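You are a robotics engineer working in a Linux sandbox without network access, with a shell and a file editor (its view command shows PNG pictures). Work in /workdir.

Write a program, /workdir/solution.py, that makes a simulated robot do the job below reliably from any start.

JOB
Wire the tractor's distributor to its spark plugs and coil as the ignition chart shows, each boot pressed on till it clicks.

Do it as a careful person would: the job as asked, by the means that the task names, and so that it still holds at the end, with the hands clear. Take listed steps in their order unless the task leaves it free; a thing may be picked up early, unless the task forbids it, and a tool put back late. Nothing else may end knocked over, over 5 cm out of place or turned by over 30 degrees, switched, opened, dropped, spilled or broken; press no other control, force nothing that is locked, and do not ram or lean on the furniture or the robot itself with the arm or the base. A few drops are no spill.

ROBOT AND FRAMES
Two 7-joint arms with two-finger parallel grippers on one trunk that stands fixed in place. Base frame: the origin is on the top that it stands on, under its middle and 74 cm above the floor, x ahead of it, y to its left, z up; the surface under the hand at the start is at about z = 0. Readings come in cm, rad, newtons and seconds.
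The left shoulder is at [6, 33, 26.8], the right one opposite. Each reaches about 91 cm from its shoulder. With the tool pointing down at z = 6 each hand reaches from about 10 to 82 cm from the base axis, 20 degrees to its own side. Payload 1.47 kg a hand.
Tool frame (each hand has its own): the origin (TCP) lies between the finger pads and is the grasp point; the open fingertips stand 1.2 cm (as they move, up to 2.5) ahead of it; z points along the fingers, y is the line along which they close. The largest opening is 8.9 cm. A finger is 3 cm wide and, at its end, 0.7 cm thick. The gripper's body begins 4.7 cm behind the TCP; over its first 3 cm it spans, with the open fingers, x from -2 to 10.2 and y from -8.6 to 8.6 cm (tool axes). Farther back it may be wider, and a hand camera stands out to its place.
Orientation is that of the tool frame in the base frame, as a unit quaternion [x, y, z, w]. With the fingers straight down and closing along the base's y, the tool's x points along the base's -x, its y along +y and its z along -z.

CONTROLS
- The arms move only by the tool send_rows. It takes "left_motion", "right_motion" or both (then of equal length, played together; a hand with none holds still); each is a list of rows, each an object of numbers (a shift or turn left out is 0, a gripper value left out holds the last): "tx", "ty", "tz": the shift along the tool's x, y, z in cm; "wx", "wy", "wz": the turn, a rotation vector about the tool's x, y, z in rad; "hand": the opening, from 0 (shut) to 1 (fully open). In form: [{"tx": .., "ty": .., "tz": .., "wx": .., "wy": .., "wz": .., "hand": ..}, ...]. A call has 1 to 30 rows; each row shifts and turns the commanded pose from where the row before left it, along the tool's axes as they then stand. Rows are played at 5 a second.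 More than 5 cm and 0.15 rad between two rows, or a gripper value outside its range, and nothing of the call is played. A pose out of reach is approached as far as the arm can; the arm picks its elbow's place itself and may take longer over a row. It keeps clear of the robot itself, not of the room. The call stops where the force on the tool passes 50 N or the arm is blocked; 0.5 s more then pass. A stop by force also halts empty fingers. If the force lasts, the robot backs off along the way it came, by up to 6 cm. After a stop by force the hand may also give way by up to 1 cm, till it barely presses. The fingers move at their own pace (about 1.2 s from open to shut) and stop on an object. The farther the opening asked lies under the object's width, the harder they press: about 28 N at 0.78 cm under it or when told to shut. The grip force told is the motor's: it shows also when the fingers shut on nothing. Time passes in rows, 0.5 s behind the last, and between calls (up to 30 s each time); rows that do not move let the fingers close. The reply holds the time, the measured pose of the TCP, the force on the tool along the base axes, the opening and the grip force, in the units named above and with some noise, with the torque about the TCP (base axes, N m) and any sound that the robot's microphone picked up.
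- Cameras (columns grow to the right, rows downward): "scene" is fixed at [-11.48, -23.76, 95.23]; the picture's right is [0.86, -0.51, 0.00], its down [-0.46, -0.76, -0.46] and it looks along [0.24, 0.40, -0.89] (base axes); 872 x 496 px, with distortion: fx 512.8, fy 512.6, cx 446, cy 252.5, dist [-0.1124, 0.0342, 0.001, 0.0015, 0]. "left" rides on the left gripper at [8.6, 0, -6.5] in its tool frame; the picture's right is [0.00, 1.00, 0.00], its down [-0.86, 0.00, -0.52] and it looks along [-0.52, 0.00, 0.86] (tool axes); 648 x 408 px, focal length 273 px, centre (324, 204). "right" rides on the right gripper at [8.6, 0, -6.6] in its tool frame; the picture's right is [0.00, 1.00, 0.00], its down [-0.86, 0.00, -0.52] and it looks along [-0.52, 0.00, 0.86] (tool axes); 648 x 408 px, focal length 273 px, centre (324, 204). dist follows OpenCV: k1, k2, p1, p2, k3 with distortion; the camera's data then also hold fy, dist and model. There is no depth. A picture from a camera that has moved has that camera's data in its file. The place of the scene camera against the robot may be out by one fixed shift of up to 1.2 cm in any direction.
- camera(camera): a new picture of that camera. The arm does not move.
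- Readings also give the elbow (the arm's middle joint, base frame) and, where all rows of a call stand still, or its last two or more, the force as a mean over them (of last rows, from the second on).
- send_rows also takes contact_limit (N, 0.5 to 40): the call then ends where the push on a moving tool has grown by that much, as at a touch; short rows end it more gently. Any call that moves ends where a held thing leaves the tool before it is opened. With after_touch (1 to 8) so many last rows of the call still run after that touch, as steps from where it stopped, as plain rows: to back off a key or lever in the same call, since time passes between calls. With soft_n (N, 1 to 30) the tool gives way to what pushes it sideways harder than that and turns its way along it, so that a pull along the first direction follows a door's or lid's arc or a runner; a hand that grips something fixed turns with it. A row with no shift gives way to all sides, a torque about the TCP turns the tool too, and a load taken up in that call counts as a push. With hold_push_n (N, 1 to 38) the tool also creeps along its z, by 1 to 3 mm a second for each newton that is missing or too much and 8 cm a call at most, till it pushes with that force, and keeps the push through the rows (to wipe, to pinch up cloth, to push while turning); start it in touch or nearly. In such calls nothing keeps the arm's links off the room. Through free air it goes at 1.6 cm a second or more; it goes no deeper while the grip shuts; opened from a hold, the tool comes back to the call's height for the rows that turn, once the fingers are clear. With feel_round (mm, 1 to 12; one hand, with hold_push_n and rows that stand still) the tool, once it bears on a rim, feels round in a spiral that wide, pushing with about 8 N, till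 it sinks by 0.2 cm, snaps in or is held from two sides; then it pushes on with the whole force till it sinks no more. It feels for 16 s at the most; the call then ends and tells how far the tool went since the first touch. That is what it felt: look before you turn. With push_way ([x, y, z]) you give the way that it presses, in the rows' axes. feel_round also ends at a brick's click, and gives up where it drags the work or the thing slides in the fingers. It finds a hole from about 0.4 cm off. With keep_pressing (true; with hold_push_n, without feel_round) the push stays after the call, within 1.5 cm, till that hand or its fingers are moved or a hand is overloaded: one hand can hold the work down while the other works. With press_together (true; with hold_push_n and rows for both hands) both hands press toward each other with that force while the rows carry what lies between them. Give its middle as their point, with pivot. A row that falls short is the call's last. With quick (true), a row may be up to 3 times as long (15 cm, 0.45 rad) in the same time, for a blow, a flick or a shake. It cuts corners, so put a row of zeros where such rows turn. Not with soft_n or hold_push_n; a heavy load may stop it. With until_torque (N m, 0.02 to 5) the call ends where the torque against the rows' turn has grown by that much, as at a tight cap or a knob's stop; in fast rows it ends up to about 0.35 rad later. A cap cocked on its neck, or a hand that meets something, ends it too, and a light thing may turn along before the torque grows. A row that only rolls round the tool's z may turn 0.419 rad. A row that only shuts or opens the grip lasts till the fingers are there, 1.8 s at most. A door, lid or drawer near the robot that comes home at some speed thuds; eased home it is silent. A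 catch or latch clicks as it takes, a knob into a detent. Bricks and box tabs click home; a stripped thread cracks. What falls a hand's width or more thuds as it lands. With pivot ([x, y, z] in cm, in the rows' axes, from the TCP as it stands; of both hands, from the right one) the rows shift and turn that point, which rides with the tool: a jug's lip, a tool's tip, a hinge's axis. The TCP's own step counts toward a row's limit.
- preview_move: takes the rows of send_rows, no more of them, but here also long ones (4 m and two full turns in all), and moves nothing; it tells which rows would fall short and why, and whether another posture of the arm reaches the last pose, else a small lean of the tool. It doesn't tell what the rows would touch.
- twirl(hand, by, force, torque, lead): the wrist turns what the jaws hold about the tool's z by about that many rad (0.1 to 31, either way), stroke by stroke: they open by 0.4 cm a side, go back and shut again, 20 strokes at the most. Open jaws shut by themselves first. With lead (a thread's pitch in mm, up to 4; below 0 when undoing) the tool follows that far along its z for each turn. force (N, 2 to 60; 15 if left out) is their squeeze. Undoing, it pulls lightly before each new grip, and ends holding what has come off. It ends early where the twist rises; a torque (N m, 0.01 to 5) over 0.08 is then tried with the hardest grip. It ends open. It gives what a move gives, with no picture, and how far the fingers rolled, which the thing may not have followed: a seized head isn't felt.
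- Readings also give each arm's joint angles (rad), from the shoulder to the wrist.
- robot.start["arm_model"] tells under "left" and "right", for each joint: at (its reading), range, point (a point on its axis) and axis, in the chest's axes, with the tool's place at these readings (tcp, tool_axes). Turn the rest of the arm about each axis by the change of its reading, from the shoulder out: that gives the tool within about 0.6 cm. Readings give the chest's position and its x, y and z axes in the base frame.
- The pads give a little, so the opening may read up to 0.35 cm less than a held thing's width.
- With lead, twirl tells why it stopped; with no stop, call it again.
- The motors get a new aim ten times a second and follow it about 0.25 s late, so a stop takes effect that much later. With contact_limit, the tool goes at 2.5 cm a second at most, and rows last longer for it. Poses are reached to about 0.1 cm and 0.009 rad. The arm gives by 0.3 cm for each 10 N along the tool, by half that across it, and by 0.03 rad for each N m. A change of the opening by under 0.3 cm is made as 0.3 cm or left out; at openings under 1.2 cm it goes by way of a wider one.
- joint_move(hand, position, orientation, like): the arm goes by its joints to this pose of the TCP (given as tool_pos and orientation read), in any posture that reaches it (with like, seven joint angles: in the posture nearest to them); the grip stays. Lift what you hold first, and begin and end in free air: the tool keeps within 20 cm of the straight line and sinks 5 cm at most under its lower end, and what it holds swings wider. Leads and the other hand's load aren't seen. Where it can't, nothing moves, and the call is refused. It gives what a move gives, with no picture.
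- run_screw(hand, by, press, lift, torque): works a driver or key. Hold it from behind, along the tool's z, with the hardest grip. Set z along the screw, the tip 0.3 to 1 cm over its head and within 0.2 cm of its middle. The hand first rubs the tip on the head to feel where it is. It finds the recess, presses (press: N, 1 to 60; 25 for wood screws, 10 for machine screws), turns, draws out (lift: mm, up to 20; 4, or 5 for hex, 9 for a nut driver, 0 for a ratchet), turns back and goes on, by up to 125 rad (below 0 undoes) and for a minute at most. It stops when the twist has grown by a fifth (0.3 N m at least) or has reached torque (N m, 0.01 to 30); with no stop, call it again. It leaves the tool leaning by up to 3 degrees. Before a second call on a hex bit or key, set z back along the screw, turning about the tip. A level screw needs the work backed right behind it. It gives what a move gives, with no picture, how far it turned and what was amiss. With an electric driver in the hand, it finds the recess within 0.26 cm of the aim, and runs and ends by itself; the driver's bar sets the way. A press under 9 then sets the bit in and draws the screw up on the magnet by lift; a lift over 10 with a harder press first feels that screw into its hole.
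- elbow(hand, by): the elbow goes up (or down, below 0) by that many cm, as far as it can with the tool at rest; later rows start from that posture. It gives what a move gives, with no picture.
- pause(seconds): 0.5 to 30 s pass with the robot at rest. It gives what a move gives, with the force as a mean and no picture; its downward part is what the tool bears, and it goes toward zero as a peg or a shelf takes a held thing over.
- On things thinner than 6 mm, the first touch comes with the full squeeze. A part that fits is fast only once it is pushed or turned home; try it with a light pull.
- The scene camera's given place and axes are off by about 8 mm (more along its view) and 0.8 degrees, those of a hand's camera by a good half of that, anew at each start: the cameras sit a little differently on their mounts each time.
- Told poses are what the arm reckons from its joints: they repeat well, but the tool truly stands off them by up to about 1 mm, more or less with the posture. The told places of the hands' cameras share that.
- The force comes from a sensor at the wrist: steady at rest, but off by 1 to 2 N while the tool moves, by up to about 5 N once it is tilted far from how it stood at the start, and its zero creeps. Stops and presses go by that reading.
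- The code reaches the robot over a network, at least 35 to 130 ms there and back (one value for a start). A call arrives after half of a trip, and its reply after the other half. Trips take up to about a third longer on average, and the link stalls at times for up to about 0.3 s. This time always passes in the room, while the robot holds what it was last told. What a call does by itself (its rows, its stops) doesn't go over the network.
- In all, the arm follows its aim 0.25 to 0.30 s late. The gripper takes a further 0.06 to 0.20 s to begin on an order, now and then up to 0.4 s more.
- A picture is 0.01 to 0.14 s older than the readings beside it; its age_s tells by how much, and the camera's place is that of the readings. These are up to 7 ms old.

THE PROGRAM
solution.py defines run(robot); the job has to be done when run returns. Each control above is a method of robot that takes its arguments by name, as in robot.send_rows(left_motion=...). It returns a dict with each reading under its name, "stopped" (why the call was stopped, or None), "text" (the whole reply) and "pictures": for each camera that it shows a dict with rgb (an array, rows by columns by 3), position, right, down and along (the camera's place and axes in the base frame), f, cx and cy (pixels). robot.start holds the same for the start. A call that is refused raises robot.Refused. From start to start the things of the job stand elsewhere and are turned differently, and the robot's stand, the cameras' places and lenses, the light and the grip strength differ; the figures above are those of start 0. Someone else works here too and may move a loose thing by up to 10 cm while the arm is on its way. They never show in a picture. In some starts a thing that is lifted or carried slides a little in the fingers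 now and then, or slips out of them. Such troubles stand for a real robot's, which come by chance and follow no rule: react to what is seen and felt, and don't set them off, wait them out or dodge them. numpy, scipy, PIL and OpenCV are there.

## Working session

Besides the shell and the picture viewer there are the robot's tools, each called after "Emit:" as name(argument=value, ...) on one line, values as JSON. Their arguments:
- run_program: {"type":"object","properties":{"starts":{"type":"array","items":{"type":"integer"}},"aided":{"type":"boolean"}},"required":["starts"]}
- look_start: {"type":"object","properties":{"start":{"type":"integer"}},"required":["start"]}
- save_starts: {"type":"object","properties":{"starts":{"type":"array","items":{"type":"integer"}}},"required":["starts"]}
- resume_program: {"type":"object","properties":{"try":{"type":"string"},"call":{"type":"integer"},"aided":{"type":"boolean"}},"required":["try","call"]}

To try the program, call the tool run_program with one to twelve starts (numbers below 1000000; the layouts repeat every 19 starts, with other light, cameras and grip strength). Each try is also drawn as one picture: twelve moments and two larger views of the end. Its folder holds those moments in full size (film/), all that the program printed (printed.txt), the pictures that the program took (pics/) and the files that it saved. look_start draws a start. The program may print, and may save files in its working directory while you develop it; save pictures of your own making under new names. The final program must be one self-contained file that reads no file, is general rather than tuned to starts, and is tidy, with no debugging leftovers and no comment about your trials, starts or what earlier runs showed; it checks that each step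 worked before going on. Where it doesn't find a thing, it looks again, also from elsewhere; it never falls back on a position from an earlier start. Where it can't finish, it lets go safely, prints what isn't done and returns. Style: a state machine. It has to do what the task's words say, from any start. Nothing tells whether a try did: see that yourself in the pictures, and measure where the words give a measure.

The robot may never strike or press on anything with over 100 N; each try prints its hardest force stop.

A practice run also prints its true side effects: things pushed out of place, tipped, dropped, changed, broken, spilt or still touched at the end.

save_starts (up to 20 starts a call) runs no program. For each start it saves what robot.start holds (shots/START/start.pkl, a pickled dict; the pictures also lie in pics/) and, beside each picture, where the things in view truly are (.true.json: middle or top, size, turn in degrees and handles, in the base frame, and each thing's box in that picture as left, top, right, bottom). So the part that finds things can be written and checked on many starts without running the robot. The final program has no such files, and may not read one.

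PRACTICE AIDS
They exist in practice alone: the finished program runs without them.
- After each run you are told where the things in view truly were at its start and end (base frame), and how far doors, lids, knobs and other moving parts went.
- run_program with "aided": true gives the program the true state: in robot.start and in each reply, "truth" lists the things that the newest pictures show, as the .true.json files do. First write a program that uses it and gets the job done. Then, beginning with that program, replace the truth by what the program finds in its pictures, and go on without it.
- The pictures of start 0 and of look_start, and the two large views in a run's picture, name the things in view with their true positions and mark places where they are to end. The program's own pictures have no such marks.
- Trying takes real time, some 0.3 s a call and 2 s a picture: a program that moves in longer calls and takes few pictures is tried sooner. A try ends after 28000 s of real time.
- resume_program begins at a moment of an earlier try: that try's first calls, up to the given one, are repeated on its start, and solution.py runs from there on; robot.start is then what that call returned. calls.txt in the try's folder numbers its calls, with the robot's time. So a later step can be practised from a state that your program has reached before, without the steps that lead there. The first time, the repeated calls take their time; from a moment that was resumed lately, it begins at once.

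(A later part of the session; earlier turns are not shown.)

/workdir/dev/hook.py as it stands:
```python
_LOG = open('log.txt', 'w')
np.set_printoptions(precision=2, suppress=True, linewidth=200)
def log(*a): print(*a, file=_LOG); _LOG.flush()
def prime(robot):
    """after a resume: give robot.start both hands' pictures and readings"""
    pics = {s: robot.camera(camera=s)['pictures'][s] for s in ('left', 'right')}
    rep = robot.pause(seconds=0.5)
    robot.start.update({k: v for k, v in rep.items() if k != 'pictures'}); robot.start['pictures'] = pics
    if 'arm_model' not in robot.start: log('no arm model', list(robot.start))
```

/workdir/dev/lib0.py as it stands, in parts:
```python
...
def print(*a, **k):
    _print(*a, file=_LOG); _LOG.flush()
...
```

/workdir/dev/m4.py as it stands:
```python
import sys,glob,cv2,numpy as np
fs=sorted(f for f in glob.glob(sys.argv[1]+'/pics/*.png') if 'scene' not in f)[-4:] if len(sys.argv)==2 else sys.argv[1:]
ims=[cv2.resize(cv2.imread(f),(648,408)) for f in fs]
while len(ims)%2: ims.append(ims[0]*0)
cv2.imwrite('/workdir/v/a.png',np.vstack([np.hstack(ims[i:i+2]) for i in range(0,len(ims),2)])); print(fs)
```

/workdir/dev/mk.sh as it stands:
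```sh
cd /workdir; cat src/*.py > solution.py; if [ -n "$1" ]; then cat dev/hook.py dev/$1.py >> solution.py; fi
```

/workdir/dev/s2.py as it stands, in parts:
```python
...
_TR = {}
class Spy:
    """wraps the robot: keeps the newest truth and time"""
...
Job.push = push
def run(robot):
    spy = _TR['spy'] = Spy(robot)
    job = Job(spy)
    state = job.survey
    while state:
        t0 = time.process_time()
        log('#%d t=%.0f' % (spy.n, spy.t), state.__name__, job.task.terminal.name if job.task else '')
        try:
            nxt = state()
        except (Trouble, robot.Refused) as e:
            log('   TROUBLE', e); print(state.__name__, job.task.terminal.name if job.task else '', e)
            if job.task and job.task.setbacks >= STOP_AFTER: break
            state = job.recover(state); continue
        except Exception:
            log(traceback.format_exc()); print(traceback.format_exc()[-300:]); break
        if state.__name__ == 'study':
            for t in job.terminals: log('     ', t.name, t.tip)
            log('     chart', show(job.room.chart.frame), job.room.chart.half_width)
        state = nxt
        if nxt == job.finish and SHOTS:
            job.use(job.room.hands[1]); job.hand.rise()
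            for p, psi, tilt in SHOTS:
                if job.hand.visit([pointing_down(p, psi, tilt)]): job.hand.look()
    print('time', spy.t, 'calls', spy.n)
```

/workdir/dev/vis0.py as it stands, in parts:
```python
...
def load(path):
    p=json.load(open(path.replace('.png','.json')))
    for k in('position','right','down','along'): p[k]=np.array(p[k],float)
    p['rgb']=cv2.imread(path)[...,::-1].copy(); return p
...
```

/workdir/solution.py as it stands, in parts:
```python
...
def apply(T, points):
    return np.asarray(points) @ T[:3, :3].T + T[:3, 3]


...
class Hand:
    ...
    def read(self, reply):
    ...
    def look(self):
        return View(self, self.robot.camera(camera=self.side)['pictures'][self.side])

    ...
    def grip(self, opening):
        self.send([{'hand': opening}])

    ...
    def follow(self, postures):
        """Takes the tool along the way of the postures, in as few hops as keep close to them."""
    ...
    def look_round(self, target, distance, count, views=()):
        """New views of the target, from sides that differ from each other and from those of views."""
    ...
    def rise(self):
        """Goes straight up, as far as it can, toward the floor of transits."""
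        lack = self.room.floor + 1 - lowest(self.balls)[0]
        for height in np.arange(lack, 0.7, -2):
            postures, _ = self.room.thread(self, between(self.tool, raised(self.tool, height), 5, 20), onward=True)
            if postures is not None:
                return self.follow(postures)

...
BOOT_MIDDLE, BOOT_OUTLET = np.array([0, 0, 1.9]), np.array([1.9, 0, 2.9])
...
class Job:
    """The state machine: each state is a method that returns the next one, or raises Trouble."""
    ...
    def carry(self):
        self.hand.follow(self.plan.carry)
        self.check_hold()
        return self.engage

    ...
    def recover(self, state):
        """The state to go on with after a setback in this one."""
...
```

```bash
cd /workdir; awk '/locate tower 2/{f=1} f' runs/031_start61/log.txt | cut -c1-330 | head -90; echo; echo =========; awk '/locate tower 2/{f=1} f' runs/031_start62/log.txt | cut -c1-330
```

```text
#233 t=277 locate tower 2
     find_boot 2 ('[33.58 52.9   1.08] yaw -114 lean [-6. 11.]', array([33.18, 52.8 ,  3.  ]), 'true', ([33.1, 52.8, 2.9], -114.0, 13))
#239 t=285 prepare tower 2
     plan left toward tilt 15 lean 0 outlet -30 psi 66..150 mid [23. 24. 19.]
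#239 t=285 grasp tower 2
     find_boot 3 ('[33.57 52.91  1.1 ] yaw -114 lean [-6. 11.]', array([33.18, 52.82,  3.02]), 'true', ([33.1, 52.8, 2.9], -114.0, 13))
     held change [-0.08  0.    0.08] centre [33.21 52.86  6.1 ] true ([33.2, 52.8, 5.9], -114.0, 12)
#249 t=302 carry tower 2
     held change [-0.23  0.    0.14] centre [ 4.68 17.1  14.84] true ([4.7, 17.2, 14.5], -30.0, 7)
#255 t=310 engage tower 2
   #257 send_rows touch heard None
     push False 1.68:-0,0,2 1.61:-0,1,4 1.57:1,2,9 1.52:0,5,13 w 1.77
#260 t=316 press tower 2
     push False 1.52:0,5,13 1.05:-0,2,9 1.01:0,5,14 0.98:-0,7,20 0.93:-2,6,24 0.90:-0,7,28 0.88:-1,10,33 w 1.77
#266 t=320 release tower 2
     seated [0.43] [ 0.11 -0.    0.4 ] [ 0.72 -5.3   2.84]
#270 t=324 tamp tower 2
   #273 send_rows touch heard None
     push False 0.96:1,0,2 0.96:2,0,5 0.87:1,1,10 0.86:-0,1,15 0.84:-1,1,20 0.77:2,3,25 0.75:1,4,29 0.73:4,6,34 0.70:3,7,38 0.67:2,7,42 w 0.00
   TROUBLE the boot does not click
#284 t=339 withdraw tower 2
#286 t=341 choose tower 2
#286 t=341 locate tower 2
     find_boot 2 ('[ 4.51 17.31  8.23] yaw -17 lean [-4.  0.]', array([ 4.84, 17.17, 10.16]), 'true', ([4.8, 17.2, 10.1], -18.0, 5))
#292 t=346 prepare tower 2
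     plan left away tilt 0 lean 0 outlet -30 psi -17..-30 mid [ 4. 17. 18.]
#292 t=346 grasp tower 2
     find_boot 3 ('[ 4.5  17.34  8.24] yaw -18 lean [-4. -0.]', array([ 4.84, 17.18, 10.16]), 'true', ([4.8, 17.2, 10.1], -18.0, 5))
     held change [0.03 0.   0.25] centre [ 4.9 17.3 13.4] true ([4.8, 17.3, 13.1], -17.0, 5)
#304 t=362 carry tower 2
     held change [0.04 0.   0.24] centre [ 4.88 17.12 14.95] true ([4.8, 17.2, 14.7], -30.0, 1)
#307 t=364 engage tower 2
   #309 send_rows touch heard None
     push False 1.60:-1,0,2 1.56:-1,0,5 1.47:-0,1,9 w 1.77
#311 t=369 press tower 2
   #317 send_rows  heard snap
     push True 1.47:-0,1,9 1.16:2,0,8 0.97:1,0,10 0.93:2,2,16 0.84:2,3,21 0.78:2,4,27 0.39:-0,2,22 w 1.77
#317 t=374 release tower 2
     seated [0.84] [ 0.2  -0.05  0.29] [-0.11 -1.58  1.23]
#321 t=378 choose tower 2
#321 t=378 locate plug 1
     find_boot 2 ('[ 1.56 58.99  0.94] yaw -1 lean [0. 0.]', array([ 2.07, 58.99,  2.84]), 'true', ([2.0, 59.0, 2.7], 0.0, 0))
#328 t=387 prepare plug 1
     plan left away tilt 0 lean 0 outlet 63 psi -1..63 mid [21. 47. 17.]
#328 t=387 grasp plug 1
     find_boot 3 ('[ 1.56 58.98  0.93] yaw -0 lean [0. 0.]', array([ 2.06, 58.98,  2.83]), 'true', ([2.0, 59.0, 2.7], 0.0, 0))
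     held change [0.01 0.   0.07] centre [ 2.08 58.92  5.94] true ([2.0, 58.9, 5.7], 0.0, 0)
#338 t=403 carry plug 1
     held change [0.02 0.   0.07] centre [20.52 33.75 15.22] true ([20.5, 33.7, 15.0], 63.0, 1)
#343 t=408 engage plug 1
   #345 send_rows touch heard None
     push False 1.40:-0,1,2 w 1.77
#345 t=412 press plug 1
   #352 send_rows  heard snap
     push True 1.40:-0,1,2 1.30:-1,4,5 1.20:-1,3,8 0.85:-1,2,5 0.71:-1,2,8 0.62:-2,3,15 0.58:-3,3,19 0.22:-2,0,15 w 1.77
#352 t=418 release plug 1
     seated [0.78] [0.03 0.06 0.19] [ 0.29 -0.42  0.03]
#356 t=421 choose plug 1
#356 t=421 locate tower 1
     find_boot 2 ('[33.57 58.91  1.07] yaw -129 lean [ 2. 11.]', array([33.31, 58.9 ,  3.02]), 'true', ([33.3, 58.9, 2.9], -128.0, 12))
#361 t=426 prepare tower 1
     plan left away tilt 25 lean 0 outlet 30 psi -129..-330 mid [28. 28. 19.]
#361 t=426 grasp tower 1
     find_boot 3 ('[33.55 58.91  1.08] yaw -128 lean [ 2. 11.]', array([33.31, 58.9 ,  3.02]), 'true', ([33.3, 58.9, 2.9], -128.0, 12))
     held change [0.04 0.   0.11] centre [33.43 58.87  6.15] true ([33.3, 58.9, 5.9], -129.0, 11)
#372 t=440 carry tower 1
   #373 joint_move stopped (left hand): the held thing left the tool; the commanded pose is now the measured  heard thud
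   TROUBLE the left arm was stopped on its way
#373 t=442 withdraw tower 1
#375 t=444 choose tower 1
#375 t=444 locate tower 1
   #376 DEVIATED [ 0.78 -0.02 -1.41  2.09  0.05  1.49  0.13] [-0.07 -0.   -0.57  2.09  0.06  1.49  0.12]
     find_boot 2 None
     find_boot 4 None
   TROUBLE the boot is not made out
#384 t=452 withdraw tower 1
#386 t=454 choose tower 1
#386 t=454 locate tower 1
     find_boot 2 None
     find_boot 4 None
   TROUBLE the boot is not made out

=========
#237 t=298 locate tower 2
     find_boot 2 ('[33.56 53.01  1.08] yaw -110 lean [-2. 11.]', array([33.34, 52.92,  3.03]), 'true', ([33.3, 52.8, 2.9], -110.0, 12))
#243 t=306 prepare tower 2
     plan left toward tilt 15 lean 0 outlet -30 psi 70..150 mid [19. 28. 19.]
#243 t=306 grasp tower 2
     find_boot 3 ('[33.57 53.    1.09] yaw -110 lean [-2. 12.]', array([33.35, 52.92,  3.04]), 'true', ([33.3, 52.8, 2.9], -110.0, 12))
     held change [-0.04  0.   -0.12] centre [33.53 52.94  6.01] true ([33.4, 52.8, 5.9], -109.0, 10)
#253 t=325 carry tower 2
     held change [-0.04  0.   -0.19] centre [ 4.94 17.22 14.64] true ([4.3, 17.2, 14.5], -53.0, 41)
#260 t=333 engage tower 2
   #262 send_rows touch heard None
     push False 1.59:2,0,-0 1.57:-0,3,6 1.54:-1,5,11 w 1.80
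#264 t=338 press tower 2
     push False 1.54:-1,5,11 1.49:-4,5,15 1.38:-5,7,20 1.30:-7,5,21 0.48:-6,-0,8 0.36:-8,2,12 0.15:-8,1,10 -0.24:-7,1,10 -0.24:-5,3,16 -0.25:-5,6,21 -0.25:-5,6,27 -0.30:-4,5,31 -0.35:-5,7,35 w 1.77
#276 t=348 release tower 2
     seated [0.15] [ 0.72 -1.04  0.3 ] [  2.64 -32.06 -29.78]
#280 t=351 tamp tower 2
   #283 send_rows touch heard None
     push False 1.37:-1,0,2 1.34:-0,2,5 1.20:-0,0,2 0.75:-1,2,3 0.54:-1,3,5 0.45:-1,4,9 0.38:-2,4,12 0.28:-1,4,15 0.17:-1,4,20 -0.09:-2,4,18 -0.14:-2,5,23 -0.21:-3,8,27 -0.41:-4,7,30 -0.45:-3,7,33 -0.49:-2,7,36 -0.58:-2,8,41 w 1.80
   TROUBLE the boot does not click
#300 t=370 withdraw tower 2
#302 t=372 choose tower 2
#302 t=372 locate tower 2
     find_boot 2 None
     find_boot 4 None
   TROUBLE the boot is not made out
#314 t=387 withdraw tower 2
#316 t=388 choose tower 2
#316 t=388 locate tower 2
     find_boot 2 None
     find_boot 4 None
   TROUBLE the boot is not made out
```

View /workdir/runs/031_start62/film.png

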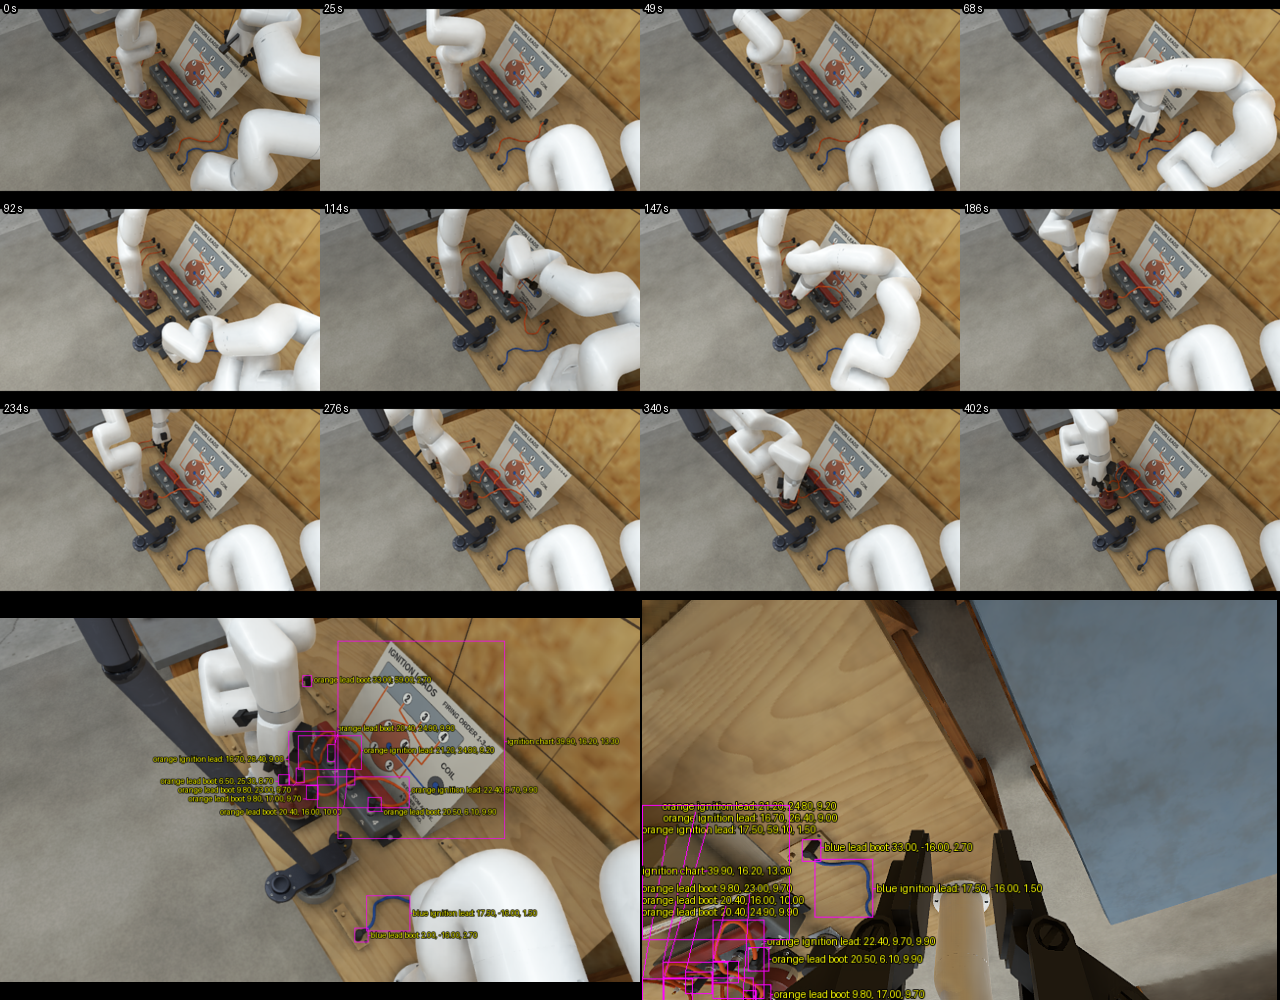

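```bash
cd /workdir && ls runs/031_start62/pics/*.png | tail -22 | xargs -n1 basename | tr '\n' ' '; echo; ls runs/031_start61/pics/*.png | tail -16 | xargs -n1 basename | tr '\n' ' '; grep camera runs/031_start62/calls.txt | tail -18 | tr '\n' ' '
```

```text
221_left.png 235_left.png 240_left.png 242_left.png 247_left.png 253_left.png 258_left.png 272_left.png 276_left.png 278_left.png 284_left.png 290_left.png 297_left.png 318_left.png 344_left.png 347_left.png 351_left.png 354_left.png 358_left.png 360_left.png 365_left.png 368_left.png 
373_left.png 378_left.png 383_left.png 397_left.png 400_left.png 402_left.png 408_left.png 414_left.png 420_left.png 422_left.png 424_left.png 426_left.png 431_left.png 434_left.png 437_left.png 439_left.png 214 273.5 s camera 219 279.1 s camera 224 285.8 s camera 237 298.4 s camera 241 304.3 s camera 243 306.2 s camera 248 319.6 s camera 253 325.1 s camera 260 333.5 s camera 280 351.5 s camera 305 374.5 s camera 308 377.5 s camera 311 381.8 s camera 314 386.7 s camera 318 389.7 s camera 320 391.3 s camera 325 400.0 s camera 327 402.5 s camera 
```

```bash
cd /workdir && python3 - <<'E'
import cv2,numpy as np
ims=[cv2.imread('runs/031_start62/pics/%s_left.png'%n) for n in ('290','297','318')]
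ims=[cv2.resize(im[150:400,244:404],None,fx=2.6,fy=2.6,interpolation=cv2.INTER_CUBIC) for im in ims]
im=np.hstack(ims); im=(255*(im/255.)**0.6).astype(np.uint8)
cv2.imwrite('v/b.png',im)
E
python3 dev/m4.py runs/031_start61/pics/{420,422,424,426}_left.png
```

```text
['runs/031_start61/pics/420_left.png', 'runs/031_start61/pics/422_left.png', 'runs/031_start61/pics/424_left.png', 'runs/031_start61/pics/426_left.png']
```

View /workdir/v/b.png

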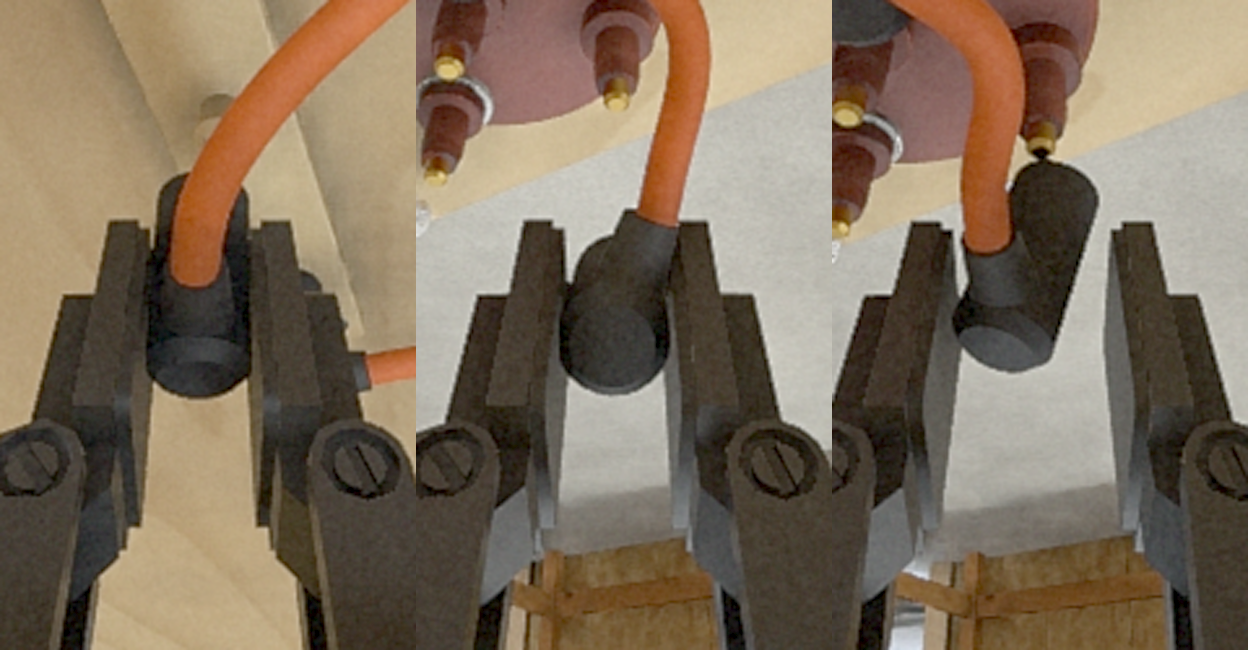

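View /workdir/v/a.png

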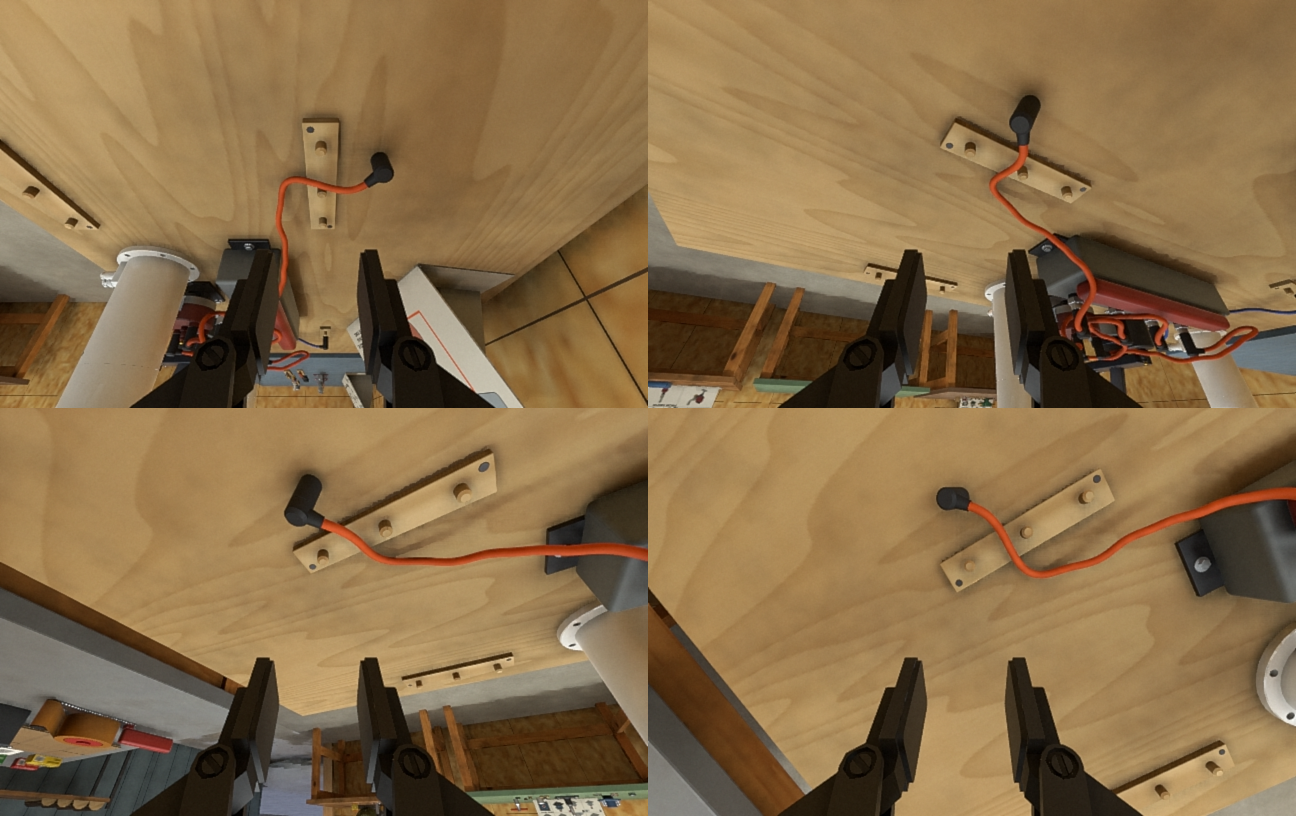

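```bash
cd /workdir && cat > dev/tab.py <<'E'
import sys,re,glob
for d in sorted(sum([glob.glob(a) for a in sys.argv[1:]],[])):
    out=[];cur=None;state=None
    for l in open(d+'/log.txt'):
        m=re.match(r'#\d+ t=\d+ (\w+) (.*)',l)
        if m:
            state=m[1]
            if state=='grasp':
                n=m[2].split(); cur=dict(n=(n[0][0].upper()+n[1]) if n[0]!='the' else n[1][:2].upper(),s='',f=0,g=g); out.append(cur)
        m=re.search(r'plan \w+ (\w)\w+ tilt (\d+)',l)
        if m: g=m[1]+m[2]
        m=re.search(r'held change \[(.*?)\].*, (\d+)\)',l)
        if m and state=='carry' and cur: v=[float(x) for x in m[1].split()]; cur['s']+=' t%s'%m[2]+(' z%.1f'%v[2] if abs(v[2])>0.3 else '')
        if 'push' in l and cur:
            fs=[int(x) for x in re.findall(r',(-?\d+) ',l)]; cur['f']=max([cur['f']]+fs)
            if state=='engage': cur['e']=cur.get('e',0)+1
        if 'TROUBLE' in l and cur: cur['s']+=' !'
    print(d[5:], ' | '.join('%s %s%s F%d%s'%(c['n'],c['g'],c['s'],c['f'],' e%d'%c['e'] if c.get('e',1)>1 else '') for c in out))
E
python3 dev/tab.py 'runs/030*' 'runs/031*'
```

```text
030_start21 P4 a0 t3 F17 | T4 t15 t1 F25 | P3 a0 t3 F26 | T3 a25 t0 F27 | P2 a0 t4 F23 | T2 a0 t0 F25 | P1 a0 t4 F24 | T1 a25 t1 F26 | CO t0 t1 F21 | CE t25 t2 F24
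030_start40 P4 a0 t1 z-0.6 t2 F20 | T4 t15 t0 F27 | P3 a0 t2 F21 | T3 a25 ! ! F0
030_start43 P4 t0 ! F0 | P4 t0 t3 z-0.5 F25 | T4 t25 t0 F24 | P3 a0 t0 F20 | T3 a15 t2 F28 | P2 a0 t1 F19 | T2 t15 t3 F23 | P1 a0 t1 F20 | T1 a25 t1 F24 | CO t0 t0 F23 | CE t25 t0 F24
030_start45 P4 a0 t2 F28 | T4 t15 t1 F24 | P3 a0 t0 F27 | T3 a25 t1 F27 | P2 a0 t1 F25 | T2 a0 t1 F25 | P1 t15 t1 F17 | T1 a25 t1 F26 | CO t0 t1 F19 | CE t25 t1 F22
031_start51 P4 t0 t12 F34 | T4 t15 t1 F25 | P3 a0 t0 F26 | T3 a15 t1 F22 | P2 a0 t1 F19 | T2 a0 t4 F25 | P1 a0 t1 F26 | T1 a25 F24 | CO t0 t1 F21 | CE t25 t1 F32
031_start52 P4 a0 t1 F19 | T4 t15 t1 F23 | P3 a0 t1 F26 | T3 a25 t1 F23 | P2 a0 t1 F26 | T2 a0 t1 F26 | P1 a0 t1 F26 | T1 a25 F29 | CO t0 t1 F18 | CE t25 t2 F21
031_start53 P4 t0 t1 F22 | T4 t15 t1 F22 | P3 a0 t1 F19 | T3 a25 t1 F26 | P2 a0 t1 F18 | T2 t15 t1 F22 | P1 t15 F23 | T1 a25 t2 F28 | CO t0 t0 F17 | CE t25 t0 F24
031_start54 P4 t0 t1 F17 | T4 t15 t2 F21 | P3 a0 t1 F19 | T3 a25 t1 F21 | P2 a0 t1 F21 | T2 a0 t1 F23 | P1 a0 t1 F21 | T1 a25 t1 F24 | CO t0 t0 F18 | CE t25 t1 F22
031_start55 P4 t0 t1 F21 | T4 t15 t2 F22 | P3 a0 t0 F25 | T3 a25 t0 F26 | P2 a0 t1 F27 | T2 a0 t1 F25 | P1 a0 t1 F24 | T1 a25 t1 F24 | CO t0 t1 F16 | CE t25 t2 F30
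031_start56 P4 t0 t0 F20 | T4 t15 t3 F24 | P3 a0 t3 F16 | T3 a25 t1 F25 | P2 a0 t0 F24 | T2 a0 t3 F25 | P1 a0 t1 F19 | T1 a25 t2 F26 | CO t0 t2 F13 | CE t25 t3 F27
031_start57 P4 t0 t1 F19 | T4 t15 t4 F28 | P3 a0 t0 F22 | T3 a15 t1 F27 | P2 a0 t0 F19 | T2 t15 t2 F26 | P1 a0 t2 F13 | T1 a25 F25 | CO t0 t1 F23 | CE t25 t1 F28
031_start58 P4 a0 t1 F21 | T4 t15 t1 F26 | P3 a0 t1 F16 | T3 a25 t1 F25 | P2 a0 t0 F26 | T2 t15 t2 F26 | P1 a0 t1 F26 | T1 a25 t1 F25 | CO t0 t0 F28 | CE t25 t2 F27
031_start59 P4 t0 t1 F16 | T4 t15 t1 F26 | P3 a0 t1 F22 | T3 a25 t3 F23 | P2 a0 t0 F26 | T2 a0 t2 F25 | P1 a0 t12 F36 | T1 a25 F27 | CO t0 t1 F19 | CE t25 t2 F27
031_start60 P4 t0 t1 F28 | T4 t15 t1 F26 | P3 a0 t1 F16 | T3 a25 t1 F21 | P2 a0 t1 F20 | T2 a0 t1 F25 | P1 a0 t1 F20 | T1 a25 t1 F24 | CO t0 t0 F24 | CE t25 t1 F27
031_start61 P4 t0 t1 F25 | T4 t15 t4 F25 | P3 a0 t1 F23 | T3 a25 t1 F25 | P2 a0 t1 F25 | T2 t15 t7 ! F42 | T2 a0 t1 F27 | P1 a0 t1 F19 | T1 a25 ! ! ! F0
031_start62 P4 t0 t2 F25 | T4 t25 t0 F20 | P3 a0 t0 F15 | T3 a15 t1 F22 | P2 a0 t1 F18 | T2 t15 t41 ! ! ! F41
```

```bash
cd /workdir && sed -n '/grasp plug 4/,/choose plug 4/p' runs/031_start51/log.txt | cut -c1-300; sed -n '/grasp plug 1/,/choose plug 1/p' runs/031_start59/log.txt | cut -c1-300; sed -n '/grasp tower 1/,/choose tower 1/p' runs/031_start59/log.txt | cut -c1-300; grep -h "not made out" runs/031*/log.txt | sort | uniq -c;  head -8 runs/031_start58/log.txt
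```

```text
#54 t=72 grasp plug 4
     find_boot 3 ('[ 1.46 -9.94  0.76] yaw -1 lean [ 1. -0.]', array([ 1.98, -9.96,  2.65]), 'true', ([2.0, -10.0, 2.7], 0.0, 0))
     held change [-0.25  0.   -0.29] centre [ 1.86 -9.87  5.38] true ([1.9, -10.0, 5.3], -1.0, 13)
#64 t=85 carry plug 4
     held change [-0.27 -0.   -0.27] centre [20.6   6.27 14.72] true ([20.5, 6.1, 14.5], -52.0, 12)
#71 t=91 engage plug 4
   #73 send_rows touch heard None
     push False 1.26:0,0,1 w 1.79
#73 t=94 press plug 4
     push False 1.26:0,0,1 1.25:1,-3,6 1.19:-1,-4,8 0.86:-1,-3,7 0.84:-1,-4,12 0.81:-2,-7,19 0.81:-3,-6,23 0.78:-3,-7,26 0.73:-4,-8,30 0.65:-4,-8,34 w 1.79
#82 t=101 release plug 4
     seated [0.9] [-0.12  0.17  0.58] [-0.69  8.27  2.52]
#86 t=105 tamp plug 4
   #89 send_rows touch heard None
   #98 send_rows  heard snap
     push True 0.81:-0,-0,1 0.80:0,-0,4 0.77:-1,-1,9 0.75:-1,-0,13 0.73:-1,0,16 0.68:-2,-0,20 0.67:-2,-2,26 0.64:-3,-4,30 0.54:-4,-5,33 0.34:-5,-6,34 w 0.00
#100 t=120 choose plug 4
#274 t=339 grasp plug 1
     find_boot 3 ('[ 1.59 58.99  0.86] yaw 0 lean [-0.  0.]', array([ 2.09, 58.99,  2.76]), 'true', ([2.0, 59.0, 2.7], 0.0, 0))
     held change [-0.19  0.   -0.26] centre [ 1.94 58.99  5.51] true ([2.0, 59.0, 5.2], 2.0, 12)
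#283 t=355 carry plug 1
     held change [-0.19  0.   -0.27] centre [20.35 33.77 14.81] true ([20.3, 33.9, 14.5], 64.0, 12)
#288 t=361 engage plug 1
   #290 send_rows touch heard None
     push False 1.78:2,2,0 1.72:2,2,4 1.49:2,3,5 w 1.80
#292 t=366 press plug 1
     push False 1.49:2,3,5 1.26:2,3,6 1.00:1,3,7 0.85:1,2,8 0.83:-0,2,14 0.80:-2,1,22 0.73:-4,-2,27 0.69:-5,-2,33 w 1.76
#299 t=371 release plug 1
     seated [0.67] [0.06 0.02 0.72] [-0.22  0.91  2.22]
#303 t=375 tamp plug 1
   #306 send_rows touch heard None
   #314 send_rows  heard snap
     push True 0.69:1,-1,1 0.69:-1,-0,6 0.67:-2,-2,13 0.64:-2,-2,18 0.63:-3,-2,23 0.52:-4,-4,28 0.49:-5,-5,33 0.32:-6,-5,36 0.08:-6,-8,36 w 0.00
#316 t=390 choose plug 1
#321 t=394 grasp tower 1
     find_boot 3 ('[33.64 58.95  1.05] yaw -129 lean [-4.  8.]', array([33.18, 58.84,  2.96]), 'true', ([33.1, 58.8, 2.8], -129.0, 10))
     held change [0.06 0.   0.07] centre [33.25 58.78  5.99] true ([33.2, 58.8, 5.8], -130.0, 9)
#331 t=409 carry tower 1
     held: not made out
#339 t=418 engage tower 1
   #341 send_rows touch heard None
     push False 1.65:0,-0,1 1.61:0,1,6 1.59:3,0,11 1.25:2,-2,6 w 1.76
#344 t=424 press tower 1
   #349 send_rows  heard snap
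     push True 1.25:2,-2,6 1.04:2,-1,10 0.99:3,1,16 0.92:3,5,22 0.84:4,4,27 0.45:4,3,24 w 1.76
#349 t=428 release tower 1
     seated [0.41] [-0.11 -0.2  -0.06] [-0.54  5.6   3.63]
#353 t=432 choose tower 1
      5      held: not made out
      4    TROUBLE the boot is not made out
#0 t=0 survey 
#29 t=37 study 
   TROUBLE the spark plugs are not found
#52 t=75 study 
      plug 4 [20.11  6.42 10.02]
      tower 4 [ 9.49 17.36  9.88]
      plug 3 [20.11 15.45 10.01]
      tower 3 [ 9.5  22.58  9.85]
```

```bash
cd /workdir && python3 - <<'E'
s=open('dev/s2.py').read()
head=s[:s.index('def run(robot):')]
open('dev/spy.py','w').write(head)
open('dev/s2.py','w').write(s[s.index('def run(robot):'):])
open('dev/mk.sh','w').write('cd /workdir; cat src/*.py > solution.py; if [ "$1" = s0 ]; then cat dev/hook.py >> solution.py; elif [ -n "$1" ]; then cat dev/hook.py dev/spy.py dev/$1.py >> solution.py; fi\n')
E
cat > dev/s5.py <<'E'
def run(robot):
    spy = _TR['spy'] = Spy(robot)
    job = Job(spy)
    rng = np.random.default_rng(int(abs(robot.start['right_joint angles'][0]) * 1e3 + robot.start['pictures']['left']['rgb'].sum()) % 99991)
    state, samples, plan = job.survey, [], {}
    while state:
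        log('#%d t=%.0f' % (spy.n, spy.t), state.__name__, job.task.terminal.name if job.task else '')
        try:
            if state == job.carry:
                t = job.task
                if t.mate.done or rng.uniform() < 0.4:
                    h = job.hand; frac = rng.uniform(0.05, 1) ** 1.3; k = max(1, round(frac * (len(job.plan.carry) - 1)))
                    h.follow(job.plan.carry[:k + 1]); at = apply(h.tool @ job.held, BOOT_MIDDLE)
                    h.grip(0.3); spy.pause(seconds=1); h.rise(); h.look()
                    known = [x.place for x in job.tasks if x is not t]
                    def free_boot():
                        bs = [b for b in spy.truth if 'boot' in b['name'] and norm(np.array(known) - b['centre'], axis=1).min() > 1.3]
                        return bs[0] if bs else None
                    views = h.look_round(at * [1, 1, 0] + [0, 0, 5], 24, 3); b = free_boot()
                    if b: views += h.look_round(np.array(b['centre']), 16, 3); b = free_boot() or b
                    log('DROP', t.terminal.name, 'frac %.2f' % (k / (len(job.plan.carry) - 1)), 'at', at, '->', b and (b['centre'], b.get('yaw'), b.get('tilt')))
                    samples.append(dict(name=t.terminal.name, colour=t.colour, at=at, truth=b, known=known, side=h.side, correction=h.correction, mount=h.mount,
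                                        views=[dict(rgb=np.uint8(v.rgb), f=v.f, centre=v.centre, told=v.told) for v in views]))
                    pickle.dump(samples, open('drops.pkl', 'wb'))
                    if b: t.place = np.array(b['centre'])
                    t.setbacks = 99; job.held = None; state = job.choose; continue
            state = state()
        except (Trouble, robot.Refused) as e:
            log('   TROUBLE', e)
            if job.task: job.task.setbacks = 99; job.held = None; job.hand.grip(0.4); state = job.choose
            else: state = job.recover(state)
E
sh dev/mk.sh s5; python3 -c "
import json,glob
t=json.load(open(glob.glob('shots/2/pics/*scene.true.json')[0])); print(t if isinstance(t,dict) else t[1])" | cut -c1-600
```

```text
{'time_s': 0.0, 'things': [{'name': 'orange ignition lead', 'centre': [17.5, 59.0, 1.5], 'corners': [[25.9, 63.1, 1.2], [3.4, 59.0, 3.7], [8.5, 55.5, 1.5], [31.6, 59.0, 3.7]], 'top_z': 3.7, 'box': [184, 227, 220, 240]}, {'name': 'orange lead boot', 'centre': [2.0, 59.0, 2.7], 'size': [2.8, 1.8, 3.7], 'yaw': 0.0, 'tilt': 0, 'foot_top_z': [0.8, 4.5], 'box': [174, 239, 193, 259]}, {'name': 'orange lead boot', 'centre': [33.0, 59.0, 2.7], 'size': [2.8, 1.8, 3.7], 'yaw': 180.0, 'tilt': 0, 'foot_top_z': [0.8, 4.5]}, {'name': 'orange ignition lead', 'centre': [17.5, 53.0, 1.5], 'corners': [[25.9, 57.
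```

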